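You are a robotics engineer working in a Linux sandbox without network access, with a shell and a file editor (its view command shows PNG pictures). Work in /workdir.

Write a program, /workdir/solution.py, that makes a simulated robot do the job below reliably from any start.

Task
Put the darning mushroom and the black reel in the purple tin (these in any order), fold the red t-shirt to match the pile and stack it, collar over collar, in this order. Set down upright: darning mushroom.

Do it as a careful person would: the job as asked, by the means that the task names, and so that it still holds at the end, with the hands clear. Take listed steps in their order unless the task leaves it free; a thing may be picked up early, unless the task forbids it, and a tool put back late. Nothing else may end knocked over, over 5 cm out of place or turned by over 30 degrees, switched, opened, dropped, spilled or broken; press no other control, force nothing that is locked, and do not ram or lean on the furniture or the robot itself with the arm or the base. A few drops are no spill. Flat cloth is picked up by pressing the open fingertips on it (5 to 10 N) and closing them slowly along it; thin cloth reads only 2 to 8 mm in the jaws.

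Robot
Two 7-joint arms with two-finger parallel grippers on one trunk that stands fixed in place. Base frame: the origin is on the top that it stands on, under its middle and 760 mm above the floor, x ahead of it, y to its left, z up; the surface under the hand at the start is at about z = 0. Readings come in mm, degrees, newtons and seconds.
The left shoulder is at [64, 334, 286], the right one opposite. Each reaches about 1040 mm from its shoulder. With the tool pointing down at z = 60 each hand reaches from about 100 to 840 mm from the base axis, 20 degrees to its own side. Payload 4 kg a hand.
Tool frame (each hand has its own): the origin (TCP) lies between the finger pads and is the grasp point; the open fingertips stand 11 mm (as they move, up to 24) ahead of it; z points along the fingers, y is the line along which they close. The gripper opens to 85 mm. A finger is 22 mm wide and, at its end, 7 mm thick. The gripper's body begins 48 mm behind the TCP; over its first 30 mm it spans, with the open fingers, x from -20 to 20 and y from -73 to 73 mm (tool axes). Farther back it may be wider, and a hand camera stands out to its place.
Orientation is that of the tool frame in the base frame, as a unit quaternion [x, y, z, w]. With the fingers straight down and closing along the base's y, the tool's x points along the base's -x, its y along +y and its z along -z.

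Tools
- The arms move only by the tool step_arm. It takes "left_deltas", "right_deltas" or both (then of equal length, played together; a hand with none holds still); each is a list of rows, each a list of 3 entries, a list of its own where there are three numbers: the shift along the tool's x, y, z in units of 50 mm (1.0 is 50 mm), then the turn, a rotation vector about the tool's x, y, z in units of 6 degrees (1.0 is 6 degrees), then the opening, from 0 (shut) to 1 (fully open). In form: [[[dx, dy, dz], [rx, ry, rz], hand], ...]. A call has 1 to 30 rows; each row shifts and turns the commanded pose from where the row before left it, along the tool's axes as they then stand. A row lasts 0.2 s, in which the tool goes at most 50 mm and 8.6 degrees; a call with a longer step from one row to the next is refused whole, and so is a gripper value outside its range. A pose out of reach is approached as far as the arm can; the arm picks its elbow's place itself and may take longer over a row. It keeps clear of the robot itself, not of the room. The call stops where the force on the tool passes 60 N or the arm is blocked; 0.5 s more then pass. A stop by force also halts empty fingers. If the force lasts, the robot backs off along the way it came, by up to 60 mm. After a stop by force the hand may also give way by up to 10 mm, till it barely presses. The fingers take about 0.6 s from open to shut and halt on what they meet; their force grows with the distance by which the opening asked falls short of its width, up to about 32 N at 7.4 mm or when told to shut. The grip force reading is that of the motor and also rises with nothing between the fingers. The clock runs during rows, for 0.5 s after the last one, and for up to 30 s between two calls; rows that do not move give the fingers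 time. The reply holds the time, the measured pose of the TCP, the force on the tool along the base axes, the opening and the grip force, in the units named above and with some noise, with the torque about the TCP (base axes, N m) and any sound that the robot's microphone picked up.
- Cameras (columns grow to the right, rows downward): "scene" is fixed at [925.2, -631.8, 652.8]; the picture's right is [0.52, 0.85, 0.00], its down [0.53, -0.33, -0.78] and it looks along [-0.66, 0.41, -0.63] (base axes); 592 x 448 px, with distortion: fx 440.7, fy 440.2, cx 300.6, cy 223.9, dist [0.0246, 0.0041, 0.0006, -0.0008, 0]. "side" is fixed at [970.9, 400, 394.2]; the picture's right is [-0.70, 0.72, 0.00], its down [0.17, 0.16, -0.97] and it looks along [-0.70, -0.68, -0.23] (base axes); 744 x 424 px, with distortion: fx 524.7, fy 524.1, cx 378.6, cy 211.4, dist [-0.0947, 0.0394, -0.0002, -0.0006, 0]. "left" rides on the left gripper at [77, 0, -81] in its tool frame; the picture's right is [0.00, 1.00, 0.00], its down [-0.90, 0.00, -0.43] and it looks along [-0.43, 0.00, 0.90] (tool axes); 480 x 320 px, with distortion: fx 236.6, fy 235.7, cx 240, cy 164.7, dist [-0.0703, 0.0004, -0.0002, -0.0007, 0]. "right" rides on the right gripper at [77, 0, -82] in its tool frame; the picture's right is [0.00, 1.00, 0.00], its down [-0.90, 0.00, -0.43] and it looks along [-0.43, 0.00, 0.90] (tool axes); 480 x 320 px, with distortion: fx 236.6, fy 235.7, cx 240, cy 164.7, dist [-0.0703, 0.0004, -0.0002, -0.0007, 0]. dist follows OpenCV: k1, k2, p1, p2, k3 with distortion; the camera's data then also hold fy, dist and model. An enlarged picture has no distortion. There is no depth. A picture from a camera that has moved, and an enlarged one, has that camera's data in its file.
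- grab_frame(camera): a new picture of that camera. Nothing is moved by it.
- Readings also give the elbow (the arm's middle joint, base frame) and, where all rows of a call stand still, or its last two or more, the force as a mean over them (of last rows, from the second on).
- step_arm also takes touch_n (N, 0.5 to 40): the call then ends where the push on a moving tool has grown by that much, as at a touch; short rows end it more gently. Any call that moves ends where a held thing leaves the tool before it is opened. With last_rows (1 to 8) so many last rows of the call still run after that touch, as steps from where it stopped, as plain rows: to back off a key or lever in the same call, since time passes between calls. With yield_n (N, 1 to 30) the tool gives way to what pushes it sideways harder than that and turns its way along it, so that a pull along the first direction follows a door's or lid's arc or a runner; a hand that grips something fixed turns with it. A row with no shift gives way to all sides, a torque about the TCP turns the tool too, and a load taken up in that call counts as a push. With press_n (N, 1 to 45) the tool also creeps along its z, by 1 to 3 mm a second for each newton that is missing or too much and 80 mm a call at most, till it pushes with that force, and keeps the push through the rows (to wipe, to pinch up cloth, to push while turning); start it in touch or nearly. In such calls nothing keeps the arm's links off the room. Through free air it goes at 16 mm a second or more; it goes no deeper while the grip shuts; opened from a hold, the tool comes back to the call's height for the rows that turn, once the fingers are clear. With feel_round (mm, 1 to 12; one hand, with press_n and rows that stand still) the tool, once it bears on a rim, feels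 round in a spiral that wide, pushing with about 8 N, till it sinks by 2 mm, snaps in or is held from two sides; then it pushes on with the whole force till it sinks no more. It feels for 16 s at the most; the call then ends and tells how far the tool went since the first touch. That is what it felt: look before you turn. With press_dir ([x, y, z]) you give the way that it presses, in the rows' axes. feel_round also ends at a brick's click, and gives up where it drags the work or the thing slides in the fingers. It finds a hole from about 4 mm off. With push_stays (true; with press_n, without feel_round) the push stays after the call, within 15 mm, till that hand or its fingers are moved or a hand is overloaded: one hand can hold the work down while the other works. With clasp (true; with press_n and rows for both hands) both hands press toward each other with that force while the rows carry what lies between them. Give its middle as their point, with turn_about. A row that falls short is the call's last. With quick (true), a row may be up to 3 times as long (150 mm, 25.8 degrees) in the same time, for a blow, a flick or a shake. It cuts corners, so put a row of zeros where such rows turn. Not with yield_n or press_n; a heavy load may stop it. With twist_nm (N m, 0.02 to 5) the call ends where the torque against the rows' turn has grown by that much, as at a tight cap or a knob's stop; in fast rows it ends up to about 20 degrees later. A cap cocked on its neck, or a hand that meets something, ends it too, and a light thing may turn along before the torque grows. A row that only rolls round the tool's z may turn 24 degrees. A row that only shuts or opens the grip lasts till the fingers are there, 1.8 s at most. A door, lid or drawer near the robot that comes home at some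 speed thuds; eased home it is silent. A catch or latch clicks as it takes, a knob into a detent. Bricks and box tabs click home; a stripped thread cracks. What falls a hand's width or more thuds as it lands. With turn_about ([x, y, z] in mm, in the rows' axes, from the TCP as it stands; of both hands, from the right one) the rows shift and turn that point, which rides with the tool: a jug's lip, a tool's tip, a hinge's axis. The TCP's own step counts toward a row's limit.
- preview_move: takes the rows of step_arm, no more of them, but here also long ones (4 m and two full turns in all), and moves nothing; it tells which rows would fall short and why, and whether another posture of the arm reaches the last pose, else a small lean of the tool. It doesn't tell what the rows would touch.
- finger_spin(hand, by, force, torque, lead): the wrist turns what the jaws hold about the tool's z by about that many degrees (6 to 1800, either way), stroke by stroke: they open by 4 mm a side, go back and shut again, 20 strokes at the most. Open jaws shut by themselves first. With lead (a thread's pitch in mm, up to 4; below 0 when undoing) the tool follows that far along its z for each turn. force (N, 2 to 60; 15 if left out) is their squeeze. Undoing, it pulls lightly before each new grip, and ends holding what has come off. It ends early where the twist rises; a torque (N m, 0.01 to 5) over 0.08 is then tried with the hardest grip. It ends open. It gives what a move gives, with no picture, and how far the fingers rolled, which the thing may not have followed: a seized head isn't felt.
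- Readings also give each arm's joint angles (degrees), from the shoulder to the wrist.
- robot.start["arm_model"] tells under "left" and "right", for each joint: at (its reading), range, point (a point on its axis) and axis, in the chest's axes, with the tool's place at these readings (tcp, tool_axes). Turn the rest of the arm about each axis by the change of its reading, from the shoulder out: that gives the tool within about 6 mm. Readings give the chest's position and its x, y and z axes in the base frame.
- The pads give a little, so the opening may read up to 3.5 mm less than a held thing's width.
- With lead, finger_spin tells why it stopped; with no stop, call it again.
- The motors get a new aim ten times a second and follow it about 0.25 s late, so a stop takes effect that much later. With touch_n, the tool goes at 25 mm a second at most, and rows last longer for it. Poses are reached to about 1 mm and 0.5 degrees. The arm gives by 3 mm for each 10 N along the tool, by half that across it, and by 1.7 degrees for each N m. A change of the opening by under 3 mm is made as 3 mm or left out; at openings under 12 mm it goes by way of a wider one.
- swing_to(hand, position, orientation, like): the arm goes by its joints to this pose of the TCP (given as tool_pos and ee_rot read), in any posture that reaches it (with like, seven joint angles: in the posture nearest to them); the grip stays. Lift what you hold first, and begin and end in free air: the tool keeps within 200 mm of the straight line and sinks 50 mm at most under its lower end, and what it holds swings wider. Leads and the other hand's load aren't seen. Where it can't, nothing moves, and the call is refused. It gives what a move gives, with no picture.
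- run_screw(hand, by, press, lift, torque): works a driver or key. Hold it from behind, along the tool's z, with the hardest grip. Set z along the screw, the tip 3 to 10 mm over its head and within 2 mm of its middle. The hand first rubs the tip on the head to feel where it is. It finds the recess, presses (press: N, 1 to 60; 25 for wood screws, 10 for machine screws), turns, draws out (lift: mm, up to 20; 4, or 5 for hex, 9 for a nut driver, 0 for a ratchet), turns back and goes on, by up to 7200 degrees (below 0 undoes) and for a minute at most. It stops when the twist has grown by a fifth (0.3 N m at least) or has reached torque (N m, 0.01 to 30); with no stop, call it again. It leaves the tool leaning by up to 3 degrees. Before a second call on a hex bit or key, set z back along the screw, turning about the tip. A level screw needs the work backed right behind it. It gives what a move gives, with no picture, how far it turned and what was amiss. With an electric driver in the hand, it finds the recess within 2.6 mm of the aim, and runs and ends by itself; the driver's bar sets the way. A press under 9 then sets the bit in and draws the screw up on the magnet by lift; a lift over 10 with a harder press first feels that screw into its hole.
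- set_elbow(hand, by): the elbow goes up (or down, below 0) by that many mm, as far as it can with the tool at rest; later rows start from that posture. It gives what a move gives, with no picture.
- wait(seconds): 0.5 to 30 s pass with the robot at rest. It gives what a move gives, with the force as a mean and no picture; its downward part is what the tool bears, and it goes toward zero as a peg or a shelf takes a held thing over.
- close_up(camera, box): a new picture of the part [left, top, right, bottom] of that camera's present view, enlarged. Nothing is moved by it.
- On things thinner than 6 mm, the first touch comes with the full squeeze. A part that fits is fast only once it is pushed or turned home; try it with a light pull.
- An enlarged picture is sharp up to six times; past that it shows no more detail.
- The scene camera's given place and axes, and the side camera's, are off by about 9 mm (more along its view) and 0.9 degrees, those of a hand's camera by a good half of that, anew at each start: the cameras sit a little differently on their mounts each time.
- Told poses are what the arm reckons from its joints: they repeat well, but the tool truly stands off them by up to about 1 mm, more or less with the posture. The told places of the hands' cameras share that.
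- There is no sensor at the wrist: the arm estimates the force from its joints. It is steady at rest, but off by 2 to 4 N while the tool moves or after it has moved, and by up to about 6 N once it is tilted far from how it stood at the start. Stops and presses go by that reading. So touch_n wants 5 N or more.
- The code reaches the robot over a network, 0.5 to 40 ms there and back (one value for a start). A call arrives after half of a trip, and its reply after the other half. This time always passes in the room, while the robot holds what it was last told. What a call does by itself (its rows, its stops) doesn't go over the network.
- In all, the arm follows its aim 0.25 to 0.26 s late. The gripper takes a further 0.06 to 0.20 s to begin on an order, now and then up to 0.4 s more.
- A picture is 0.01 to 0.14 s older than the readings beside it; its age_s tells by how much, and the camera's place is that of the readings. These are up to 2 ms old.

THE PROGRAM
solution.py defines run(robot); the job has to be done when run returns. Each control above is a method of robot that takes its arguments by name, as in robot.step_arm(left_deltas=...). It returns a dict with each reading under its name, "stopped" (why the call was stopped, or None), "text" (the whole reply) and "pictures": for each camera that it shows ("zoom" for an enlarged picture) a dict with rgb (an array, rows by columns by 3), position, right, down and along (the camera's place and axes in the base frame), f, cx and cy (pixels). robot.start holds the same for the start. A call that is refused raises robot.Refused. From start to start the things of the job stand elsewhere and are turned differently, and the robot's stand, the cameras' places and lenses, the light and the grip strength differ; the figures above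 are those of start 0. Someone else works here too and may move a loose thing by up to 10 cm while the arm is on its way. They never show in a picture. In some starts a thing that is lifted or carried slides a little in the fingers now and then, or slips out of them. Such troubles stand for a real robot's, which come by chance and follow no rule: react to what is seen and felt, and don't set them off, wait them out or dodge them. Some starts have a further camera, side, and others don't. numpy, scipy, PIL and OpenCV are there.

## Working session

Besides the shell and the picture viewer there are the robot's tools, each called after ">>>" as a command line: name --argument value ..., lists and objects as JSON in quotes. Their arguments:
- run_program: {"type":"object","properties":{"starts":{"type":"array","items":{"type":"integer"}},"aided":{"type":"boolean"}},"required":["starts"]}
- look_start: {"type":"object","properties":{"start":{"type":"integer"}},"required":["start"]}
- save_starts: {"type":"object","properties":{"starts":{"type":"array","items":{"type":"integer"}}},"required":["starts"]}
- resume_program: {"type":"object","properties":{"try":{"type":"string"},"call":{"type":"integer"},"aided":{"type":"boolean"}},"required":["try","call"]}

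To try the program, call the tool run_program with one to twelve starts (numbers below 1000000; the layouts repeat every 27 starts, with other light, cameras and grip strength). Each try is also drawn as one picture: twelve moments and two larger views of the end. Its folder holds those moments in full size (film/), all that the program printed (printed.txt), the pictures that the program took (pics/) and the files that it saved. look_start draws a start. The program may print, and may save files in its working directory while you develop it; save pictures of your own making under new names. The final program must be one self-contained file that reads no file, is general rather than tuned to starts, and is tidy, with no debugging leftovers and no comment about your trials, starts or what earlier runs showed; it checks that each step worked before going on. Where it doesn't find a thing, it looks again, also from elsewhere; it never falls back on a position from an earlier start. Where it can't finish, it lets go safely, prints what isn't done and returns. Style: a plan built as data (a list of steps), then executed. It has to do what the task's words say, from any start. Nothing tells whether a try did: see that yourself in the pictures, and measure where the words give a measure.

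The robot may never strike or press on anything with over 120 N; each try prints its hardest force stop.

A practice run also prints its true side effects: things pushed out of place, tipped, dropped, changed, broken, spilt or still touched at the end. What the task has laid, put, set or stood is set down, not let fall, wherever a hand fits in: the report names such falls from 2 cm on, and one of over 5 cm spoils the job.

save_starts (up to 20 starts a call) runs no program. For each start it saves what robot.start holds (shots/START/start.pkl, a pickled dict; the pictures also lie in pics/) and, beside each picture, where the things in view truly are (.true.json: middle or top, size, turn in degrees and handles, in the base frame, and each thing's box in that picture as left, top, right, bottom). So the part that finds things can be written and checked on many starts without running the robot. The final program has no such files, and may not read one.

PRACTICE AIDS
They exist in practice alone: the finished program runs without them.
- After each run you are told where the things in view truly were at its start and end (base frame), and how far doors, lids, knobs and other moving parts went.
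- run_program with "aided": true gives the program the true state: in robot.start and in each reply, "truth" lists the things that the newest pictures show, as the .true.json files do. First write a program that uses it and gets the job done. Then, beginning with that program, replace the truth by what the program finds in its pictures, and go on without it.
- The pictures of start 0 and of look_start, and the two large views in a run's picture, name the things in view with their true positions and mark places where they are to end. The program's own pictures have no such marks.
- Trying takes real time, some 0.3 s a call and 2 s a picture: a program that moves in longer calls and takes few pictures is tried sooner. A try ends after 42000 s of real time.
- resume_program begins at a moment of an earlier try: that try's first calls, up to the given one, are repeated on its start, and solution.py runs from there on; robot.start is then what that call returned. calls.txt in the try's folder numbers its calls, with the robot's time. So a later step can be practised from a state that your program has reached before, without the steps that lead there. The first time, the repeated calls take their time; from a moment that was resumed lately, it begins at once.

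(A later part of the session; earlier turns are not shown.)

```bash
cd /workdir && cat src/e_tin.py src/f_desk.py
```

```text
# ---------------------------------------------------------------- the tin

BOARD_TOP, TIN_FLOOR, TIN_RIM, TIN_SIZE = 9.0, 13.0, 45.0, np.array([150.0, 100.0])
MATCH, SLOT, HOVER = 0.58, 31.0, 47.0
MUSHROOM_PROFILE = ((0, 26), (6, 27), (15, 10), (64, 11))
REEL_RINGS = ((0, 2, 4, 5, 6.5, 9.5, 11.5, 12.5), (-0.7, -0.55, 0.9, 0.6, -0.3, -0.3, 0.8, 0.85))


def find_mushroom(view, near, radius, base):
    """Its place, by the outline that it has in this view when it stands, and the match from 0 to 1."""
    sheet, patch, place = Sheet(near, radius + 70, 1.5), Sheet((0, 0), 120, 1.5), near
    rgb, seen = view.from_above(sheet, base)
    evidence = opened(is_pale_wood(rgb) & seen, 3).astype(np.float32)
    for reach in (radius, 15):
        eye = view.position - np.r_[place, base]
        rims = [(ring(np.zeros(2), r, 16) * eye[2] - eye[:2] * h) / (eye[2] - h) for h, r in MUSHROOM_PROFILE]
        solid = np.any([patch.fill(convex_hull(np.r_[a, b])) for a, b in zip(rims, rims[1:])], 0)
        around = between(patch.distance(solid), 4, 15)
        score = cv2.filter2D(evidence, -1, (solid / solid.sum() - 2 * around / around.sum()).astype(np.float32))
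        score[norm(sheet.points - place) > reach] = -1
        place = sheet.points[score > score.max() - 0.02].mean(0)
    return place, score.max()


def find_reel(view, near, radius, base):
    """Its place, by the light and dark rings on its top, and the match from 0 to 1."""
    sheet, radii = Sheet(near, radius + 15, 0.75), norm(Sheet((0, 0), 12.75, 0.75).points)
    rgb, seen = view.from_above(sheet, base + 40)
    light, (warm, yellow, _) = np.log(rgb.sum(-1) + 9), tints(rgb)
    weights = (radii < 12.5) / np.maximum(radii, 2)
    weights /= weights.sum()
    rings = np.interp(radii, *REEL_RINGS)
    rings -= (weights * rings).sum()

    def mean(image, factor=1.0):
        return cv2.filter2D(image.astype(np.float32), -1, (weights * factor).astype(np.float32))

    score = mean(light, rings) / np.sqrt((mean(light ** 2) - mean(light) ** 2 + 0.01) * (weights * rings ** 2).sum())
    score[(norm(sheet.points - near) > radius) | (mean(seen) < 0.6) | (mean(np.hypot(warm, yellow)) > 0.35)] = 0
    return sheet.points.reshape(-1, 2)[score.argmax()], score.max()


@dataclass(frozen=True)
class Thing:
    """A round thing that stands upright; its profile lists (height, radius) from the foot up."""
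    name: str
    find: object
    profile: tuple
    grip_height: float
    grip_width: float

    def obstacles(self, place, base):
        return [(place, radius, base + height) for height, radius in self.profile[1:]]


MUSHROOM = Thing("darning mushroom", find_mushroom, MUSHROOM_PROFILE, 50, 21)
REEL = Thing("black reel", find_reel, ((0, 13), (40, 13)), 33, 25)


class Tin:
    """Puts things into the purple tin."""

    def __init__(self, eyes):
        self.eyes, self.arms, self.planner = eyes, eyes.arms, eyes.planner
        self.frame = Frame(eyes.search(is_purple, TIN_RIM, TIN_SIZE.prod()), np.array([1.0, 0.0]))
        self.places = {}

    def level(self, place):
        return TIN_FLOOR if (np.abs(self.frame.local(place)) < TIN_SIZE / 2 - 8).all() else BOARD_TOP

    def track(self, view):
        """Fits the tin's rim to a view that may show only a part of it; tells whether it shows enough."""
        sheet = Sheet(self.frame.origin, 220, 2.0)
        rgb, seen = view.from_above(sheet, TIN_RIM)
        purple = is_purple(rgb) & seen
        if sheet.area(purple) < 0.09 * TIN_SIZE.prod():
            return False
        outside = seen & ~ndimage.binary_fill_holes(purple) & ~is_pale_wood(rgb)
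        evidence, patch, fits = (purple - 0.5 * outside).astype(np.float32), Sheet((0, 0), 120, 2.0), []
        eye = view.position - np.r_[self.frame.origin, BOARD_TOP]
        for angle in heading(self.frame.axis) + np.arange(-90, 90, 3):
            rim = corners_of(Frame(np.zeros(2), toward(angle)), *TIN_SIZE)
            foot = 0.96 * rim + (eye[:2] - rim) * (TIN_RIM - BOARD_TOP) / eye[2]
            solid = patch.fill(convex_hull(np.r_[rim, foot]))
            score = cv2.filter2D(evidence, -1, solid.astype(np.float32))
            score -= 3 * norm(sheet.points - self.frame.origin).clip(0, 60)
            fits.append((score.max(), Frame(sheet.points[score > score.max() - 3].mean(0), toward(angle))))
        self.frame = max(fits, key=lambda fit: fit[0])[1]
        return True

    def locate(self, thing, view, near, radius):
        """Notes the thing's place if this view shows it standing; tells whether it does."""
        place, match = thing.find(view, near, radius, self.level(near))
        if match > MATCH:
            self.places[thing] = thing.find(view, place, 15, self.level(place))[0]
        return match > MATCH

    def look_closely(self, thing, hand, view, others=()):
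        """Enlarges the likeliest part of a view, and then the other parts, till one shows the thing."""
        spots = [thing.find(view, self.frame.origin, 290, BOARD_TOP)[0], *others]
        return any(self.locate(thing, self.eyes.close_up(hand, view, at_level(ring(spot, 100), BOARD_TOP)), spot, 150)
                   for spot in spots)

    def look_for(self, thing):
        """Finds the tin and a thing in or around it, from above and then from other sides."""
        for shift in np.r_[np.zeros((1, 2)), ring(np.zeros(2), 150, 4)]:
            centre = (self.places.get(thing, self.frame.origin) + self.frame.origin) / 2 + shift
            hand, view = self.eyes.overlook(at_level(ring(centre, 180), BOARD_TOP), (420, 480))
            if not self.track(view):
                self.frame = Frame(self.eyes.search(is_purple, TIN_RIM, TIN_SIZE.prod()), self.frame.axis)
            elif self.look_closely(thing, hand, view, ring(self.frame.origin, 140, 5)):
                self.look_closely(REEL if thing == MUSHROOM else MUSHROOM, hand, view)
                return
        raise Trouble(f"the {thing.name} is not to be seen standing")

    def target(self, thing):
        """Its half of the tin, or the half that the other thing leaves free."""
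        inside = [place for other, place in self.places.items() if other != thing and self.level(place) == TIN_FLOOR]
        halves = [self.frame.at(way * SLOT) for way in (1, -1)]
        if inside:
            return max(halves, key=lambda half: norm(half - inside[0]))
        return min(halves, key=lambda half: self.planner.reach_of_either(half))

    def grasp_options(self, hand, thing, place, base, yaw, leans):
        """Costs of holding the thing there with the hand leaning about its closing line, and the aim."""
        tilts = leans[:, None] * toward(yaw)
        axes = tool_axes(yaw, tilts)
        centre = np.r_[place, base + thing.grip_height]
        aim = Aim(centre + FINGERTIP * axes[..., 2], yaw, thing.grip_width + 28, tilts=tilts)
        half = aim.gap / 2
        fingers = centre + np.array([(x, side * y, z) for x in (-13, 13) for side in (1, -1) for y, z in (
            (half + 7, 22), (half + 12, 0), (half + 24, -20), (66, -45), (73, -70))]) @ axes.transpose(0, 2, 1)
        rim = corners_of(self.frame, *TIN_SIZE)
        obstacles = [(a + share * (b - a), 4, TIN_RIM) for a, b in zip(rim, np.roll(rim, 1, 0))
                     for share in np.arange(0, 1, 0.1)]
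        for other, spot in self.places.items():
            obstacles += other.obstacles(spot, self.level(spot)) if other != thing else []
        room = np.min([np.hypot((norm(fingers[..., :2] - spot) - radius).clip(0), (fingers[..., 2] - top).clip(0))
                       for spot, radius, top in obstacles], (0, 2))
        raised = replace(aim, point=aim.point + [0, 0, 70])
        return (np.maximum(self.planner.options(hand, aim)[2], self.planner.options(hand, raised)[2])
                + over(14 - room, 6)), aim

    def plan(self, thing, hands):
        """The hand and its poses for taking the thing and for setting it down, with the same lean."""
        leans, best = np.arange(-48.0, 49, 6), None
        place, target = self.places[thing], self.target(thing)
        for hand in hands:
            yaws = self.planner.bearing(hand, place) + np.arange(-150, 151, 15)
            picks = [self.grasp_options(hand, thing, place, self.level(place), yaw, leans) for yaw in yaws]
            puts = [self.grasp_options(hand, thing, target, TIN_FLOOR, yaw, leans) for yaw in yaws]
            for (pick_cost, pick), (put_cost, put) in itertools.product(picks, puts):
                cost = (pick_cost + put_cost + abs(put.yaw - pick.yaw) / 120
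                        + abs(pick.yaw - self.arms.pose[hand][YAW]) / 300)
                if best is None or cost.min() < best[0]:
                    best = cost.min(), hand, *(aim.pose(aim.tilts, cost.argmin()) for aim in (pick, put))
        if best[0] > 4 * FEASIBLE:
            raise Trouble(f"no hand can get at the {thing.name}")
        return best[1:]

    def approach(self, thing):
        """Hovers just over the thing until a last look finds it under the fingers."""
        for _ in range(3):
            planned = self.places[thing]
            hand, pick, put = self.plan(thing, HANDS)
            self.arms.travel({hand: moved(pick, up=HOVER)}, later=[{hand: pick}, {hand: put}])
            if not self.locate(thing, self.eyes.view(hand), planned, 70):
                break
            if norm(self.places[thing] - planned) < 18:
                return hand, moved(pick, self.places[thing] - planned), put
        raise Trouble(f"the {thing.name} is not where it was seen")

    def check_hold(self, hand, thing):
        if abs(self.arms.gap(hand) - thing.grip_width) > 8:
            raise Trouble(f"the {thing.name} is not in the fingers")

    def is_stowed(self, thing):
        return thing in self.places and self.level(self.places[thing]) == TIN_FLOOR

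    def pick_up(self, thing, hand, pick):
        arms = self.arms
        arms.move({hand: moved(pick, up=HOVER)}, {hand: moved(pick, up=12)}, {hand: pick}, step=25)
        if abs(arms.gap(hand) - pick[GAP]) > 3 or norm(arms.force(hand)) > 15:
            arms.shift([hand], up=HOVER + 20)
            raise Trouble(f"a finger has met the {thing.name}")
        arms.shift([hand], gap=thing.grip_width + 6)
        arms.shift([hand], gap=0)
        self.check_hold(hand, thing)

    def retrack(self, hand, higher):
        """Finds the tin again from the carrying hand, if need be from a higher pose."""
        if not self.track(self.eyes.view(hand)):
            self.arms.carry([{hand: higher}])
            if not self.track(self.eyes.view(hand)):
                raise Trouble("the tin is out of sight")

    def set_down(self, thing, hand, put):
        """Carries the held thing low over the rim and stands it on the floor of the tin, wherever that now is."""
        arms, target, clear = self.arms, self.target(thing), TIN_RIM + 14 - TIN_FLOOR
        arms.move({hand: moved(arms.pose[hand], up=clear + 4)}, {hand: moved(put, up=clear)}, step=22)
        touches = []
        for inward in (0.0, 0.25, 0.5):
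            self.check_hold(hand, thing)
            self.retrack(hand, moved(put, up=clear + 130))
            place = moved(put, self.target(thing) + inward * (self.frame.origin - self.target(thing)) - target)
            arms.move({hand: moved(place, up=clear)}, step=15)
            arms.move({hand: moved(place, up=-14)}, step=3, touch_n=5)
            touches.append(arms.pose[hand][2] - put[2])
            if touches[-1] < 7 or len(touches) == 3 or len(touches) == 2 and np.ptp(touches) < 2.5:
                break
            arms.move({hand: moved(place, up=clear)}, step=22)
        arms.shift([hand], gap=thing.grip_width + 14, rows=3)
        arms.shift([hand], up=90, step=25)

    def stow(self, thing):
        self.look_for(thing)
        if not self.is_stowed(thing):
            hand, pick, put = self.approach(thing)
            self.pick_up(thing, hand, pick)
            self.set_down(thing, hand, moved(put, gap=0))
            if not self.locate(thing, self.eyes.view(hand), self.target(thing), 40):
                self.look_for(thing)
        if not self.is_stowed(thing):
            raise Trouble(f"the {thing.name} is not seen standing in the tin")


# ---------------------------------------------------------------- the desk

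PILE_TOP, PILE_EDGE, PILE_AREA = 51.0, 42.0, 40000.0


class Desk:
    """The pile, with its axis from collar to bottom edge, and the free part of the table beside it."""

    def __init__(self, eyes, tin):
        self.eyes, self.tin = eyes, tin
        self.pile = self.pile_size = None
        self.shirt_place = eyes.search(is_red, 20, 0.2 * SHIRT_AREA)
        views = [self.find_pile(ring(eyes.search(is_yellow, PILE_TOP, PILE_AREA), 160))]
        across = self.pile.local(self.shirt_place)[1]
        for along in (-40, -290):
            strip = corners_of(Frame(self.pile.at(along, across), self.pile.axis), 330, 660)
            views.append(eyes.overlook(at_level(strip, 0), (520, 600))[1])
        self.sheet = Sheet(self.pile.at(-150, across), 800, 4.0)
        free = self.free_ground(views)
        self.clearances = self.sheet.distance(~free & (self.overhang(self.sheet.points) < -10))
        self.places = self.sheet.points[::6, ::6][free[::6, ::6]]

    def find_pile(self, expected):
        hand, view, sheet, mask = self.eyes.inspect(is_yellow, PILE_EDGE, PILE_AREA, expected)
        frame, size = rectangle(sheet, opened(mask, 3))
        if not 0.75 < size.prod() / PILE_AREA < 1.3:
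            raise Trouble("the pile is not seen clearly")
        close = self.eyes.close_up(hand, view, at_level(corners_of(frame, *size + 30), PILE_TOP))
        ends = [neckline(close, Frame(frame.at(way * (size[0] / 2 - 14)), way * frame.axis), PILE_TOP, is_yellow)
                for way in (1, -1)]
        self.pile, self.pile_size = Frame(frame.origin, frame.axis * np.sign(ends[1] - ends[0])), size
        return view

    def overhang(self, points):
        """How far points lie beyond the table, which is trusted only as far out as the pile's board reaches."""
        return dot(points - self.pile.origin, self.pile.axis) - (self.pile_size[0] / 2 + 28)

    def free_ground(self, views):
        sheet = self.sheet
        wood, plain, shirt = (np.zeros(sheet.points.shape[:2], bool) for _ in range(3))
        for view in views:
            rgb, seen = view.from_above(sheet, 0)
            for mask, match in zip((wood, plain, shirt), (*table_tops(rgb), is_red(rgb))):
                mask |= match & seen
        shirt = sheet.distance(largest(opened(shirt, 2))) < 25
        blocked = sheet.fill(corners_of(self.pile, *self.pile_size + 36)) | (self.overhang(sheet.points) > 0)
        blocked |= sheet.distance(sheet.fill(corners_of(self.tin.frame, *TIN_SIZE))) < 28
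        for centre, radius, _ in self.eyes.planner.columns:
            blocked |= norm(sheet.points - centre) < radius + 5
        plain = largest(opened(closed(plain, 1) & ~blocked, 3) | shirt)
        free = closed(opened(wood, 1) | plain, 3) & ~blocked
        labels = ndimage.label(~free)[0]
        specks = (np.bincount(labels.ravel()) * sheet.step ** 2 < 700)[labels]
        return largest(opened(free | specks, 12))

    def heights(self, points):
        return CLUTTER_HEIGHT * (self.sheet.read(self.clearances, points) < 25)

    def level(self, point):
        return PILE_TOP * (np.abs(self.pile.local(point)) < self.pile_size / 2 + 5).all()

    def crowding(self, points, overhang=0.0):
        """A cost for cloth at these places."""
        return over(24 - self.sheet.read(self.clearances, points), 14) + over(self.overhang(points) - overhang, 12)
```

```bash
cd /workdir && cat src/g_cloth.py
```

```text
# ---------------------------------------------------------------- handling cloth

INSET, LAYER, HELD_GAP, PINCH_HOVER = 24.0, 1.7, 0.5, 70.0
LEANS = np.arange(-54.0, 55, 6)


@dataclass
class Hold:
    """A pinch at an edge: the inner finger comes down on the spot and the outer one sweeps the edge up to it."""
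    spot: np.ndarray
    inward: np.ndarray
    layers: int = 2
    ground: float = 0.0
    leeway: float = 35.0
    inset: float = INSET

    @property
    def gap(self):
        return self.inset + 16

    def variants(self):
        """The hold itself and turned about its spot, each with a cost."""
        return [(2.0 * abs(way), replace(self, inward=toward(heading(self.inward) + way * self.leeway)))
                for way in (0, 1, -1)]

    def aim(self, yaw):
        extra, side, lean = LAYER * (self.layers - 2), left_of(self.inward), np.radians(LEANS)
        tilts = LEANS[:, None] * side + np.degrees(np.arcsin(extra / self.gap)) * self.inward
        height = (self.ground - 0.5 + extra / 2 + 10 * np.abs(np.sin(lean))
                  - (FINGERTIP - finger_length(self.gap)) * np.cos(lean))
        place = self.spot - self.gap / 2 * self.inward + (10 * np.cos(lean) * (5 * lean).clip(-1, 1))[:, None] * side
        return Aim(np.c_[place, height], yaw, self.gap, tilts=tilts)

    def shut(self, pose):
        """The pose in which the jaws have closed on the inner finger."""
        rise = FINGERTIP - finger_length(self.gap) + 0.5 + LAYER * (self.layers - 2) / 2
        return moved(pose, (self.gap / 2 - 2) * self.inward, rise, 0)


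def landing_aim(point, yaw):
    """An aim for letting go, with no finger lower than the point and little lean along the closing line."""
    ahead, sideways = (grid.ravel()[:, None] for grid in np.meshgrid(LEANS, np.arange(-24.0, 25, 8)))
    rise = 10 * np.abs(np.sin(np.radians(ahead))) + 15 * np.abs(np.sin(np.radians(sideways)))
    return Aim(point + rise * [0, 0, 1], yaw, tilts=ahead * toward(yaw) + sideways * toward(yaw + 90),
               extra=(sideways[:, 0] / 12) ** 2)


@dataclass
class Move:
    """Pinch, carry along a course of ({hand: point}, turn), and let go with a stroke that lays the edge flat."""
    holds: dict
    course: list
    stroke: np.ndarray
    outcome: np.ndarray = None
    span: float = 0.0
    cost: float = 0.0
    face: int = 1
    yaws: dict = None
    pinches: dict = None
    path: list = None

    def key(self):
        return id(self.course), tuple(self.yaws.values())


def laying_profile(depth):
    """Places along and above the ground through which cloth of that depth is lowered so that it trails."""
    return (depth + 75, depth + 36), (depth - 25, depth - 20), (depth / 2, depth / 2), (50, 48), (0, 10)


def laying_course(holds, span, frame, side, depth, level=0.0):
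    """Lifts the cloth till it hangs, and lowers it while moving, so that it trails along the frame's axis."""
    spots, profile = {hand: hold.spot for hand, hold in holds.items()}, laying_profile(depth)
    across = {hand: side * span / 2 * (1 if hand == "left" else -1) for hand in holds}
    if len(holds) == 2:
        turn = wrap(heading(side * left_of(frame.axis)) - heading(spots["left"] - spots["right"]))
    else:
        turn = wrap(heading(frame.axis) - heading(*(hold.inward for hold in holds.values())))
    course = [({hand: np.r_[frame.at(along, across[hand]), level + height] for hand in holds}, turn)
              for along, height in profile]
    middle, top = np.mean(list(spots.values()), 0), frame.at(profile[0][0])
    lift = Frame(middle + 0.3 * (top - middle), toward(heading(side * left_of(frame.axis)) - 0.7 * turn))
    height = depth + level + 30 if level else 0.85 * depth
    return [({hand: np.r_[lift.at(side * across[hand]), height] for hand in holds}, 0.3 * turn)] + course


def folding_course(holds, landings, rest):
    """Arcs over which the held edges turn over to their landing places and come to rest at that height."""
    course = []
    for angle in np.radians([35, 70, 110, 145, 180]):
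        share, points = (1 - np.cos(angle)) / 2, {}
        for hand, hold in holds.items():
            way = landings[hand] - hold.spot
            points[hand] = np.r_[hold.spot + share * way, 4 + share * (rest - 4) + (6 + 0.35 * norm(way)) * np.sin(angle)]
        course.append((points, 0.0))
    return course


class ClothHands:
    """Plans and makes moves with cloth in one hand or both."""

    def __init__(self, eyes):
        self.eyes, self.arms, self.planner = eyes, eyes.arms, eyes.planner
        self.thicknesses = []

    def grips(self, hand, hold):
        """The best few ways for a hand to take this hold, with its camera on either side: cost, hold and yaw."""
        grips, bearing = [], self.planner.bearing(hand, hold.spot)
        for side in (90, -90):
            options = []
            for cost, variant in hold.variants():
                yaw = bearing + wrap(heading(variant.inward) + side - bearing)
                options.append((cost + self.planner.fit({hand: variant.aim(yaw)})[1], cost, variant, yaw))
            grips += sorted(options, key=lambda option: option[0])[:2]
        grips.sort(key=lambda grip: grip[0])
        return [grip[1:] for grip in grips if grip[0] < grips[0][0] + 4 * FEASIBLE]

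    def stage(self, points, yaws, stroke=None):
        """Poses for one stage of a course, with the hands turned to these yaws as far as they can, and the cost."""
        aims, twist = {}, 0.0
        for hand, point in points.items():
            bearing = self.planner.bearing(hand, point)
            yaw = np.clip(yaws[hand], bearing - 130, bearing + 130)
            twist += ((yaw - yaws[hand]) / 25) ** 2 * (len(points) - 0.97)
            aims[hand] = Aim(point, yaw)
            if stroke is not None:
                before, after = (landing_aim(point + share * np.r_[stroke, 0], yaw) for share in (0, 1))
                costs = [self.planner.options(hand, aim)[2] for aim in (before, after)]
                aims[hand] = replace(before, extra=before.extra + (costs[1] - costs[0]).clip(0))
        poses, cost = self.planner.fit(aims)
        return poses, cost + twist

    def trace(self, move, bound=np.inf):
        """Poses along a move's course and their worst cost; gives up once that passes the bound."""
        path, worst = [], 0.0
        for points, turn in reversed(move.course):
            if worst < bound:
                yaws = {hand: yaw + turn for hand, yaw in move.yaws.items()}
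                poses, cost = self.stage(points, yaws, None if path else move.stroke)
                path, worst = [poses] + path, max(worst, cost)
        return path, worst

    def plan(self, move, bound, barred):
        """The move with the cheapest hand poses filled in, or None if it costs more than the bound."""
        best = None
        for grips in itertools.product(*(self.grips(hand, hold) for hand, hold in move.holds.items())):
            costs, holds, yaws = (dict(zip(move.holds, values)) for values in zip(*grips))
            pinches, cost = self.planner.fit({hand: hold.aim(yaws[hand]) for hand, hold in holds.items()})
            option = replace(move, holds=holds, yaws=yaws, pinches=pinches, cost=move.cost + cost + sum(costs.values()))
            if option.key() not in barred:
                path, worst = self.trace(option, bound - option.cost)
                if option.cost + worst < bound:
                    bound = option.cost + worst
                    best = replace(option, cost=bound, path=path)
        return best

    def choose(self, moves, limit=3 * FEASIBLE, barred=()):
        """The cheapest of these moves, or None if all of them cost more than the limit."""
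        best = None
        for move in sorted(moves, key=lambda move: move.cost):
            bound = best.cost if best else limit
            if move.cost < bound:
                best = self.plan(move, bound, barred) or best
        return best

    def get_ready(self, move):
        """Brings the hands over the holds; tells whether the arms can make the whole move from there."""
        hover = {hand: moved(pose, up=PINCH_HOVER) for hand, pose in move.pinches.items()}
        try:
            self.arms.travel(hover, [move.pinches] + move.path)
        except Shortfall:
            return False
        return self.arms.can_follow([move.pinches] + self.planner.ease({**self.arms.pose, **move.pinches}, move.path))

    def make(self, moves, cloth, limit):
        """Makes the cheapest of these moves that the arms can follow, and gives it; None if there is none."""
        moves, barred = list(moves), []
        while len(barred) < 5:
            move = self.choose(moves, limit, barred)
            if move is None:
                break
            if self.get_ready(move):
                self.perform(move, cloth)
                return move
            barred.append(move.key())
        return None

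    def correction(self, hand, hold, cloth):
        """How far the edge lies from where it was seen before, by a close look from the hovering hand."""
        sheet = Sheet(hold.spot, 100, 1.0)
        rgb, seen = self.eyes.view(hand).from_above(sheet, hold.ground + 2 * hold.layers)
        red = opened(is_red(rgb), 1)
        nearest = ndimage.distance_transform_edt(~seen, return_distances=False, return_indices=True)
        distance = sheet.distance(red[tuple(nearest)])
        edge = cloth.outline[norm(cloth.outline - (hold.spot - hold.inset * hold.inward)) < 38]
        shifts = np.array(list(itertools.product(np.arange(-24.0, 25), repeat=2)))
        misfit = np.abs(sheet.read(distance, edge + shifts[:, None])).clip(0, 10).mean(1) if len(edge) else 0
        shift = shifts[(misfit + 0.08 * norm(shifts)).argmin()]
        if sheet.read(distance, hold.spot + shift) > 2 or np.min(misfit) > 8.5:
            raise Trouble("the cloth is not where it was seen")
        return shift

    def check_holds(self, hands):
        if any(self.arms.gap(hand) < HELD_GAP for hand in hands):
            raise Trouble("the cloth is not in the fingers")

    def pinch(self, move, cloth):
        """Presses the open fingertips on the cloth and closes them along it; a hand that stays empty tries again."""
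        arms, holds = self.arms, move.holds
        for least_force in (6, 10):
            poses = {hand: moved(move.pinches[hand], self.correction(hand, hold, cloth)) for hand, hold in holds.items()}
            arms.move({hand: moved(pose, up=PINCH_HOVER) for hand, pose in poses.items()})
            arms.come_down(poses)
            forces = {hand: arms.force(hand)[2] for hand in holds}
            pressed = {hand: moved(arms.pose[hand], up=0.3 * (force - np.clip(force, least_force, 12)))
                       for hand, force in forces.items()}
            shut = {hand: hold.shut(pressed[hand]) for hand, hold in holds.items()}
            arms.move(pressed, *({hand: pose + share * (shut[hand] - pose) for hand, pose in pressed.items()}
                                 for share in np.arange(1, 6) / 5))
            holds = {hand: hold for hand, hold in holds.items() if arms.gap(hand) < HELD_GAP}
            if not holds:
                self.thicknesses = [arms.gap(hand) for hand in move.holds]
                return
            arms.move({hand: moved(poses[hand], up=PINCH_HOVER) for hand in holds})
        raise Trouble("the cloth does not come into the fingers")

    def stretch(self, span):
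        """Raises the two holds and draws them apart to this span, or till the cloth is taut; gives the span."""
        arms = self.arms
        arms.carry([self.planner.fit({hand: Aim(pose[:3] + [0, 0, 90], pose[YAW], liked=pose[TILT])
                                      for hand, pose in arms.pose.items()})[0]])
        line = arms.pose["left"][:2] - arms.pose["right"][:2]
        if span < norm(line) + 6:
            return norm(line)
        widening = unit(line) * (span - norm(line)) / 2
        slack = arms.move(self.planner.fit({
            hand: Aim(pose[:3] + np.r_[widening * way, 0], pose[YAW], liked=pose[TILT])
            for (hand, pose), way in zip(arms.pose.items(), (1, -1))})[0], step=5, touch_n=5)
        self.check_holds(HANDS)
        return norm(arms.pose["left"][:2] - arms.pose["right"][:2]) - (0 if slack else 10)

    def narrowed(self, move, span):
        """The path for a held line of another length, with the change shared as suits the arms best."""
        options = []
        for share in (0.5, 0.0, 1.0):
            course = []
            for points, turn in move.course:
                change = unit(points["right"] - points["left"]) * (move.span - span)
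                course.append(({"left": points["left"] + share * change,
                                "right": points["right"] - (1 - share) * change}, turn))
            path, cost = self.trace(replace(move, course=course))
            options.append((cost + abs(share - 0.5) * abs(move.span - span) / 20, path))
        return min(options, key=lambda option: option[0])[1]

    def perform(self, move, cloth):
        self.pinch(move, cloth)
        self.arms.carry(self.narrowed(move, self.stretch(move.span)) if move.span else move.path)
        self.check_holds(move.holds)
        self.let_go(move.holds, move.stroke)

    def let_go(self, hands, stroke):
        """Opens the jaws, tips the standing edge over with one finger and presses it down."""
        steps = ((0, 0, 18), (0, 0, 30), (0, 1, 30), (0.1, 4, 30), (0.4, 6, 30), (0.72, 2, 30), (0.95, -5, 30),
                 (1, -9, 30), (1, -9, 30), (1, 20, 30), (1, 66, 30))
        self.arms.move(*({hand: moved(self.arms.pose[hand], share * stroke, up, gap) for hand in hands}
                         for share, up, gap in steps))
```

```bash
cd /workdir && cat src/h_spread.py src/i_fold.py src/j_job.py
```

```text
# ---------------------------------------------------------------- spreading the shirt

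FURTHER_MOVE, STROKE = 5.0, 34.0
RELAY_PAIRS = [(a, b) for a, b in itertools.permutations(CORNERS, 2) if a[0] == b[0] or a[1] == b[1]]

# The ground that the laid cloth covers, behind and beside the held line.
LINE_SHAPE = mirrored([(-30, 0), (120, 55), (250, 70), (390, 70), (505, 30)])
LONG_SHAPE = mirrored([(-15, 0), (-15, 120), (0, 255), (110, 240), (220, 200), (330, 155), (330, 0)])
DEEP_SHAPE = mirrored([(-20, 60), (-10, 170), (120, 200), (250, 235), (350, 220), (430, 170), (430, 0)])
FLAT_SHAPE = np.r_[PATTERN, mirrored([(0, 50), (0, 105), (85, 158), (170, 158)])]


def corner_grip(corner, pair):
    """The way from a corner of a held pair to its pinch, and the pinch's inward direction, in the shirt's frame."""
    name, side = corner
    if name == "cuff":
        return INSET * CORNER_INWARD[corner], CORNER_INWARD[corner]
    if pair[0][0] == pair[1][0]:
        return np.array([INSET, -18.0 * side]), np.array([1.0, 0.0])
    return np.array([18.0, -INSET * side]), np.array([0.0, -side])


def spots_of(pair, face):
    """Where two corners are pinched, in the frame of a shirt that lies face down (1) or face up (-1)."""
    return [(CORNERS[corner] + corner_grip(corner, pair)[0]) * [1, face] for corner in pair]


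class Relay:
    """Laying the shirt flat by two of its corners, with a given face down."""

    def __init__(self, pair, face):
        self.pair, self.face = pair, face
        self.finishes = face == 1 and any(name == "hem" for name, _ in pair)
        left, right = spots_of(pair, face)
        middle, trailing = (left + right) / 2, left_of(unit(right - left))
        self.side = np.sign(trailing @ (SHIRT_MIDDLE - middle))
        self.held = Frame(middle, self.side * trailing)
        self.span, self.shape = norm(left - right), self.held.local(FLAT_SHAPE)

    def result(self, frames):
        """The shirt's frames after it has been laid from these frames of the held line."""
        origin, ahead = (frames.at(*self.held.local(np.array(point))) for point in ((0.0, 0.0), (1.0, 0.0)))
        return Frame(origin, ahead - origin)


class Placer:
    """Finds where on the desk the shirt can be laid so that the next moves are in reach."""

    def __init__(self, desk, hands):
        self.desk, self.hands, self.planner = desk, hands, hands.planner
        self.relays = [Relay(pair, face) for pair in RELAY_PAIRS for face in (1, -1)]
        axes = toward(np.arange(0.0, 360, 10))
        self.frames = Frame(np.repeat(desk.places, len(axes), 0), np.tile(axes, (len(desk.places), 1)))
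        self.samples = self.sample_folds()
        self.rankings = self.rank_relays()

    @staticmethod
    def spaced(frames, cost, count, distance, angle):
        """The cheapest frames, with their costs, that differ by that distance or that angle."""
        cost, chosen = cost.copy(), []
        while len(chosen) < count and cost.min() < np.inf:
            best = Frame(frames.origin[cost.argmin()], frames.axis[cost.argmin()])
            chosen.append((cost.min(), best))
            cost[(norm(frames.origin - best.origin) < distance) & (frames.axis @ best.axis > toward(angle)[0])] = np.inf
        return chosen

    def layings(self, hands, span, side, shape, overhang):
        """The better frames for the held line, with cloth of this shape trailing along their axes, and their costs."""
        frames, depth = self.frames, shape[:, 0].max()

        def reach(along, z):
            if len(hands) == 1:
                return self.planner.reach(hands[0], frames.at(along), z)
            return self.planner.reach_of_both(frames.at(along, side * span / 2), frames.at(along, -side * span / 2), z)

        cost = np.maximum(reach(0, 0), reach(*laying_profile(depth)[0]))
        keep = np.argsort(cost + self.desk.crowding(frames.at(depth * 0.9), 40))[:len(cost) // 5]
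        frames, cost = Frame(frames.origin[keep], frames.axis[keep]), cost[keep]
        cost += np.max([self.desk.crowding(frames.at(u, v), overhang) for u, v in shape], 0)
        cost += 0.3 * np.max([self.desk.crowding(frames.at(u + 50, v), 200) for u, v in shape if u > depth / 2], 0)
        return frames, cost

    def rank(self, hands, span, side, shape, afterwards, overhang):
        frames, cost = self.layings(hands, span, side, shape, overhang)
        return self.spaced(frames, cost + afterwards(frames), 3, 70, 18)

    def side_cost(self, frames):
        """A cost for folding in the sides of a shirt that lies in these frames."""
        return np.max([self.planner.reach_of_either(frames.at(u, side * v))
                       + self.desk.crowding(frames.at(u, side * v), -5)
                       for side in (1, -1) for u, v in ((10, 150), (325, 225), (430, 75))], 0)

    def end_cost(self, frame):
        """The cost of folding up the hem of a shirt in this frame and of stacking it."""
        top = NECK[0]
        moves = (self.hands.choose([move]) for move in (
            hem_move(frame, (0, 0), top), stack_move(frame, (top - 7, top - 7), top / 2 - 8, top, self.desk)))
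        return max(move.cost if move else 3 * FEASIBLE for move in moves)

    def sample_folds(self):
        frames = self.frames
        ends = [self.planner.reach_of_both(frames.at(u, FOLD_HOLD), frames.at(u, -FOLD_HOLD)) for u in (20, 410)]
        turn = np.abs(wrap(heading(frames.axis) - heading(self.desk.pile.axis)))
        rough = self.side_cost(frames) + np.max(ends, 0) + over(turn - 70, 22)
        return [(self.end_cost(frame), frame) for _, frame in self.spaced(frames, rough, 45, 45, 15)]

    def folding_cost(self, frames):
        """A cost for folding and stacking a shirt that lies face down in these frames, from the samples around."""
        weights = np.array([np.exp(-(norm(frames.origin - frame.origin) / 42) ** 2
                                   - (norm(frames.axis - frame.axis) / 0.26) ** 2) for _, frame in self.samples])
        costs = np.array([cost for cost, _ in self.samples])
        return self.side_cost(frames) + (costs @ weights + 0.05 * 5 * FEASIBLE) / (weights.sum(0) + 0.05)

    def rank_relays(self):
        """The best frames for each relay, rated with all the moves that have to follow it till the shirt is folded."""
        layings, picks, costs = {}, {}, {}
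        for relay in self.relays:
            layings[relay] = frames, cost = self.layings(HANDS, relay.span, relay.side, relay.shape, -10)
            result = relay.result(frames)
            picks[relay] = {pair: self.planner.reach_of_both(*(result.at(*spot) for spot in spots_of(pair, relay.face)))
                            for pair in RELAY_PAIRS}
            costs[relay] = cost + (self.folding_cost(result) if relay.finishes else np.inf)
        for _ in range(3):
            least = {relay: cost.min() for relay, cost in costs.items()}
            for relay, (_, cost) in layings.items():
                onward = np.min([picks[relay][other.pair] + least[other] for other in self.relays], 0)
                costs[relay] = np.minimum(costs[relay], cost + FURTHER_MOVE + onward)
        self.least_cost = min(cost.min() for cost in costs.values())
        return {relay: self.spaced(layings[relay][0], cost - self.least_cost, 4, 70, 18) for relay, cost in costs.items()}

    def line_frames(self, hand):
        def afterwards(frames):
            ends = frames.at(0), frames.at(460)
            return np.minimum(self.planner.reach_of_both(*ends), self.planner.reach_of_both(*ends[::-1]))
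        if hand not in self.rankings:
            self.rankings[hand] = self.rank([hand], 0, 1, LINE_SHAPE, afterwards, -45)
        return self.rankings[hand]

    def sheet_frames(self, span, side, shape):
        def afterwards(frames):
            far = shape[:, 0].max() - 30
            return 0.4 * self.planner.reach_of_both(frames.at(far, side * 150), frames.at(far, -side * 150))
        if (span, side) not in self.rankings:
            self.rankings[span, side] = self.rank(HANDS, span, side, shape, afterwards, -30)
        return self.rankings[span, side]


class Spreader:
    """Turns the heap into a flat shirt, face down, one looked-at move after the other."""

    def __init__(self, shirt):
        self.shirt, self.desk, self.hands = shirt, shirt.desk, shirt.hands
        self.placer = Placer(shirt.desk, shirt.hands)
        self.last, self.blind_lays, self.doubts = None, 0, 0

    def laying(self, holds, span, side, shape, ranking, extra, face=1):
        for cost, frame in ranking:
            course = laying_course(holds, span, frame, side, shape[:, 0].max())
            lift, top = (np.array(list(points.values()))[:, :2] for points, _ in course[:2])
            sweep = self.desk.crowding(np.r_[lift, (lift + top) / 2], 200).max()
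            yield Move(holds, course, -STROKE * frame.axis, np.array([frame.at(u, v) for u, v in shape]), span,
                       0.7 * cost + extra + 0.3 * sweep, face)

    def hold_at(self, tip):
        spot = tip.point + INSET * tip.inward
        return Hold(spot, tip.inward, ground=self.desk.level(spot))

    def usable(self, *tips):
        """Whether one hand can pinch this tip, or the left and the right hand these two."""
        return all(self.desk.overhang(tip.point) < 5 for tip in tips) and (
            len(tips) == 1 or self.hands.planner.reach_of_both(*(tip.point for tip in tips)) < 14)

    def drags(self, cloth):
        """Hanging the shirt from one tip and drawing it out into a line."""
        tips = [tip for tip in cloth.tips() if self.usable(tip)][:4]
        if len(tips) < 2:
            others = (cloth.tip_at(point) for point in cloth.outline[::len(cloth.outline) // 6])
            tips += filter(self.usable, others)
        for tip, hand in itertools.product(tips, HANDS):
            yield from self.laying({hand: self.hold_at(tip)}, 0, 1, LINE_SHAPE, self.placer.line_frames(hand),
                                   40 * (tip.share - 0.2) + 0.5)

    def stretches(self, tips, extra):
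        """Stretching the shirt between two tips, whichever corners they may be."""
        span, shape = (470, LONG_SHAPE) if norm(tips[0].point - tips[1].point) > 345 else (290, DEEP_SHAPE)
        for order, side in itertools.product(itertools.permutations(tips), (1, -1)):
            if self.usable(*order):
                holds = {hand: self.hold_at(tip) for hand, tip in zip(HANDS, order)}
                yield from self.laying(holds, span, side, shape, self.placer.sheet_frames(span, side, shape), extra)

    def untanglings(self, cloth):
        """The two ends of a line; after a stretch, the tip that hung lowest and one of those that were held."""
        tips = cloth.tips()
        if self.last is None or len(tips) < 2 or self.blind_lays >= 3:
            return
        held = [pose[:2] for pose in self.last.path[-1].values()]
        near = [min(tips, key=lambda tip: norm(tip.point - spot) + 150 * tip.share) for spot in held]
        if len(held) == 1:
            far = max(tips, key=lambda tip: norm(tip.point - held[0]) - 200 * tip.share)
        else:
            line = Frame(held[0], unit(held[1] - held[0]))
            far = max(tips, key=lambda tip: abs(line.local(tip.point)[1]) - 500 * tip.share)
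        for tip, thickness in zip(near, self.hands.thicknesses):
            if norm(tip.point - far.point) > (300 if len(held) == 1 else 170):
                yield from self.stretches((tip, far), 15 * tip.share + 0.8 * thickness - 7)

    def relayings(self, cloth, lie, frame, face):
        """Laying the shirt flat by two neighbouring corners that are in sight."""
        corners = cloth.corners(lie, frame)
        for relay in self.placer.relays:
            pair = [(name, side * face) for name, side in relay.pair]
            if all(corner in corners for corner in pair) and self.usable(*(corners[corner] for corner in pair)):
                holds, doubt = {}, 0.0
                for hand, corner in zip(HANDS, pair):
                    tip, (offset, inward) = corners[corner], map(frame.turned, corner_grip(corner, pair))
                    holds[hand] = self.hold_at(tip)
                    if corner[0] == "hem" and cloth.distance(tip.point + offset) < -9:
                        holds[hand] = replace(holds[hand], spot=tip.point + offset, inward=inward)
                    doubt += over(norm(tip.point - frame.at(*CORNERS[corner])) - 15, 22)
                yield from self.laying(holds, relay.span + 12, relay.side, relay.shape, self.placer.rankings[relay],
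                                       doubt, relay.face)

    def can_be_folded(self, cloth, frame):
        """Whether the shirt lies smooth and in reach; each refusal makes the next verdict milder."""
        cost = self.placer.side_cost(frame) + self.placer.end_cost(frame) - self.placer.least_cost
        self.doubts += 1
        return max(cloth.roughness(frame), cost / (1.5 * FEASIBLE)) < 0.8 + 0.2 * self.doubts

    def spread(self):
        """Gives the frame of the flat shirt."""
        self.last = None
        for _ in range(18):
            cloth, move = self.shirt.look(), None
            lie, frame = cloth.recognise()
            if lie:
                face = self.last.face if self.last and lie.folded else 1
                if cloth.distance(frame.at(NAPE[0] - 30)) < 0 and self.shirt.shows_front(frame):
                    face = -1
                if face == 1 and not lie.folded and self.can_be_folded(cloth, frame):
                    return frame
            untanglings, self.last = list(self.untanglings(cloth)), None
            if lie:
                move = self.shirt.handle(self.relayings(cloth, lie, frame, face), cloth, 6 * FEASIBLE)
            if move is None:
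                move = self.shirt.handle(untanglings, cloth, 3 * FEASIBLE)
                self.blind_lays += 1
            if move is None:
                move, self.blind_lays = self.shirt.handle(self.drags(cloth), cloth, 8 * FEASIBLE), 0
            if move is None:
                raise Trouble("the shirt lies out of reach")
            self.last = move
        raise Trouble("the shirt does not come to lie flat")


# ---------------------------------------------------------------- folding and stacking

FOLD_HOLD, COLLAR_INSET, HEM_SHORT, FRONT_SEAM = 66.0, 36.0, 18.0, 0.06


def hem_move(frame, edges, top):
    """Turns the hem, which the hands meet this far along the frame, over to just short of the top."""
    holds = {hand: Hold(frame.at(edge + INSET, side * FOLD_HOLD), frame.axis, 4, leeway=20)
             for hand, edge, side in zip(HANDS, edges, (1, -1))}
    landings = {hand: frame.at(top - HEM_SHORT - INSET, side * FOLD_HOLD) for hand, side in zip(HANDS, (1, -1))}
    return Move(holds, folding_course(holds, landings, 22), STROKE * frame.axis)


def stack_move(frame, edges, crease, top, desk, face=1):
    """Lifts the folded shirt by its shoulders and lays it face up on the pile, the crease first."""
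    holds, pile = {}, desk.pile
    for hand, side in zip(HANDS, (face, -face)):
        spot = frame.at(edges[side < 0] - COLLAR_INSET, side * FOLD_HOLD)
        holds[hand] = Hold(spot, -frame.axis, 8, desk.level(frame.at(top - 100)), leeway=15, inset=COLLAR_INSET)
    depth = np.mean(edges) - COLLAR_INSET - crease
    line = Frame(pile.at((top - crease) / 2 - depth), pile.axis)
    course = laying_course(holds, 2 * FOLD_HOLD, line, 1, depth, PILE_TOP + 10)
    return Move(holds, course, -(STROKE + 8) * pile.axis, corners_of(pile, *desk.pile_size))


class Shirt:
    """Spreads, folds and stacks the red t-shirt; its frame runs from the middle of the hem to the collar."""

    def __init__(self, eyes, desk):
        self.eyes, self.desk, self.hands = eyes, desk, ClothHands(eyes)
        self.spreader = Spreader(self)
        self.expected = ring(desk.shirt_place, 140)
        self.frame = self.hand = self.view = None

    def look(self, z=5.0):
        self.hand, self.view, sheet, mask = self.eyes.inspect(is_red, z, 0.2 * SHIRT_AREA, self.expected)
        cloth = Cloth(sheet, mask, self.view.from_above(sheet, z)[0])
        self.expected = cloth.outline[::len(cloth.outline) // 14]
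        return cloth

    def shows_front(self, frame, z=5.0):
        collar = corners_of(Frame(frame.at(NAPE[0] - 45), frame.axis), 170, 200)
        close = self.eyes.close_up(self.hand, self.view, at_level(collar, z))
        return neckline(close, Frame(frame.at(NAPE[0]), frame.axis), z, is_red) > FRONT_SEAM

    def handle(self, moves, cloth, limit):
        move = self.hands.make(moves, cloth, limit)
        if move and move.outcome is not None:
            self.expected = move.outcome
        return move

    def spread(self):
        self.frame = self.spreader.spread()

    def flap_holds(self, cloth, side):
        """Holds on what lies beyond the side crease: the sleeve and the hem's corner, or else the farthest bulge."""
        along, across = (self.frame.local(cloth.outline) * [1, side]).T
        beyond = across - self.desk.pile_size[1] / 2

        def hold(u):
            edge = across[np.abs(along - u) < 7].max()
            return Hold(self.frame.at(u, side * (edge - INSET + 2)), -side * left_of(self.frame.axis))

        if beyond.max() < 15:
            return []
        corner, sleeve = (across - along).argmax(), np.where(along > 240, across - 0.2 * np.abs(along - 325), 0).argmax()
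        if beyond[corner] > 25 and beyond[sleeve] > 25:
            return [hold(along[sleeve]), hold(along[corner] + 15)]
        farthest = along[beyond > beyond.max() - 4]
        return [hold(max(np.median(farthest), along[corner] + 15))]

    def flap_move(self, holds):
        landings = {}
        for hand, hold in holds.items():
            along, across = self.frame.local(hold.spot)
            landings[hand] = self.frame.at(along, np.sign(across) * self.desk.pile_size[1] - across)
        return Move(holds, folding_course(holds, landings, 14), STROKE * next(iter(holds.values())).inward)

    def check_length(self, cloth):
        (hem, _), (top, _) = cloth.extent(self.frame)
        if abs(hem - 10) > 40 or abs(top - NECK[0] + 5) > 35:
            raise Untidy("the shirt has shifted")

    def fold_side(self, side):
        for _ in range(5):
            cloth = self.look()
            self.check_length(cloth)
            holds = self.flap_holds(cloth, side)
            if not holds:
                return
            both = [self.flap_move(dict(zip(HANDS, order))) for order in itertools.permutations(holds, 2)]
            single = [self.flap_move({hand: holds[0]}) for hand in HANDS]
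            if not (self.handle(both, cloth, 1.5 * FEASIBLE) or self.handle(single, cloth, 6 * FEASIBLE)):
                raise Untidy("a side of the shirt lies out of reach")
        raise Untidy("a side of the shirt does not stay folded in")

    def folded(self, cloth, length):
        """Sets the frame on the folded shirt's middle line; gives its lower and upper end, if it is square."""
        inner = cloth.sheet.distance(opened(cloth.mask, 10)) < 1
        box = rectangle(cloth.sheet, inner)[0]
        axis = toward(heading(self.frame.axis) + wrap(heading(box.axis) - heading(self.frame.axis), 90))
        self.frame = Frame(box.origin - axis * self.frame.local(box.origin)[0], axis)
        least, most = cloth.extent(self.frame)
        size = most - least
        if (np.abs(size - [length, self.desk.pile_size[1]]) > [0.1 * length, 22]).any():
            raise Untidy("the folded shirt is not of the pile's size")
        if cloth.sheet.area(cloth.mask) < 0.84 * size.prod():
            raise Untidy("the folded shirt is not square")
        return least[0], most[0]

    def edges(self, cloth, end):
        """How far along the frame the left and the right pinch meet the lower (-1) or upper (1) end."""
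        along, across = self.frame.local(cloth.points).T
        return [end * (end * along[np.abs(across - side * FOLD_HOLD) < 10]).max() for side in (1, -1)]

    def fold_hem(self):
        cloth = self.look(8)
        if np.ptp(cloth.extent(self.frame)[:, 0]) > 0.75 * NECK[0]:
            top = self.folded(cloth, NECK[0] - 10)[1]
            if not self.handle([hem_move(self.frame, self.edges(cloth, -1), top)], cloth, 6 * FEASIBLE):
                raise Untidy("the hem lies out of reach")
            cloth = self.look(12)
        self.folded(cloth, self.desk.pile_size[0])

    def stack(self):
        if not self.desk.level(self.expected.mean(0)):
            self.desk.find_pile(corners_of(self.desk.pile, *self.desk.pile_size))
            self.expected = corners_of(Frame(self.frame.at(330), self.frame.axis), *self.desk.pile_size)
            self.put_on_pile(self.look(12), 1)
        pile, half = self.desk.pile, self.desk.pile_size / 2
        for attempt in range(3):
            cloth = self.look(PILE_TOP + 10)
            self.frame = Frame(pile.at(NECK[0] - half[0]), -pile.axis)
            if np.abs(cloth.extent(pile) - [-half, half]).max() < 16 + 3 * attempt:
                self.folded(cloth, self.desk.pile_size[0])
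                return
            if attempt < 2:
                self.put_on_pile(cloth, -1)
        raise Untidy("the shirt does not lie square on the pile")

    def put_on_pile(self, cloth, face):
        crease, top = self.folded(cloth, self.desk.pile_size[0])
        if not self.handle([stack_move(self.frame, self.edges(cloth, 1), crease, top, self.desk, face)], cloth, 6 * FEASIBLE):
            raise Untidy("the folded shirt cannot be carried to the pile")


# ---------------------------------------------------------------- the job

class Job:
    """The robot's parts, and what has been found of the things."""

    def __init__(self, robot):
        self.arms = Arms(robot, Planner(robot.start))
        self.eyes = Eyes(robot, self.arms)
        self.tin = self.shirt = None

    def find_tin(self):
        self.tin = Tin(self.eyes)

    def survey_desk(self):
        desk = Desk(self.eyes, self.tin)
        self.arms.planner.heights = desk.heights
        self.shirt = Shirt(self.eyes, desk)

    def let_go(self):
        """Lowers whatever the hands may hold till they touch, opens them and raises them."""
        arms = self.arms
        holding = [hand for hand in HANDS if arms.pose[hand][GAP] == 0 and arms.gap(hand) > HELD_GAP]
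        with suppress(Trouble):
            if holding:
                arms.carry([{hand: moved(arms.pose[hand], up=min(0, 90 - arms.pose[hand][2])) for hand in holding}])
                arms.move({hand: moved(arms.pose[hand], up=min(0, 15 - arms.pose[hand][2])) for hand in holding},
                          step=5, touch_n=6)
        for hand in HANDS:
            with suppress(Trouble):
                if arms.pose[hand][GAP] < 40:
                    arms.shift([hand], gap=42)
                if arms.pose[hand][2] < 110:
                    arms.shift([hand], up=110 - arms.pose[hand][2])


@dataclass
class Step:
    """A part of the job; the plan goes on without one that is not needed by those after it."""
    name: str
    action: object
    tries: int = 5
    needed: bool = True


SPREAD = Step("spread the shirt face down", lambda job: job.shirt.spread(), 8)
PLAN = [
    Step("calibrate the hand cameras", lambda job: job.eyes.calibrate()),
    Step("find the tin", lambda job: job.find_tin()),
    Step("stand the darning mushroom in the tin", lambda job: job.tin.stow(MUSHROOM), needed=False),
    Step("stand the black reel in the tin", lambda job: job.tin.stow(REEL), needed=False),
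    Step("survey the desk", lambda job: job.survey_desk()),
    SPREAD,
    Step("fold in the shirt's left side", lambda job: job.shirt.fold_side(1)),
    Step("fold in the shirt's right side", lambda job: job.shirt.fold_side(-1)),
    Step("fold up the shirt's hem", lambda job: job.shirt.fold_hem()),
    Step("stack the shirt on the pile", lambda job: job.shirt.stack()),
]


def run(robot):
    job, index, failures, undone = Job(robot), 0, [0] * len(PLAN), []
    while index < len(PLAN):
        step = PLAN[index]
        try:
            step.action(job)
            index += 1
        except (Trouble, robot.Refused) as trouble:
            print(f"{step.name}: {trouble}")
            job.let_go()
            failures[index] += 1
            if failures[index] < step.tries:
                index = PLAN.index(SPREAD) if isinstance(trouble, Untidy) else index
            else:
                end = len(PLAN) if step.needed else index + 1
                undone, index = undone + [left.name for left in PLAN[index:end]], end
    print("not done: " + "; ".join(undone) if undone else "all steps are done")
```

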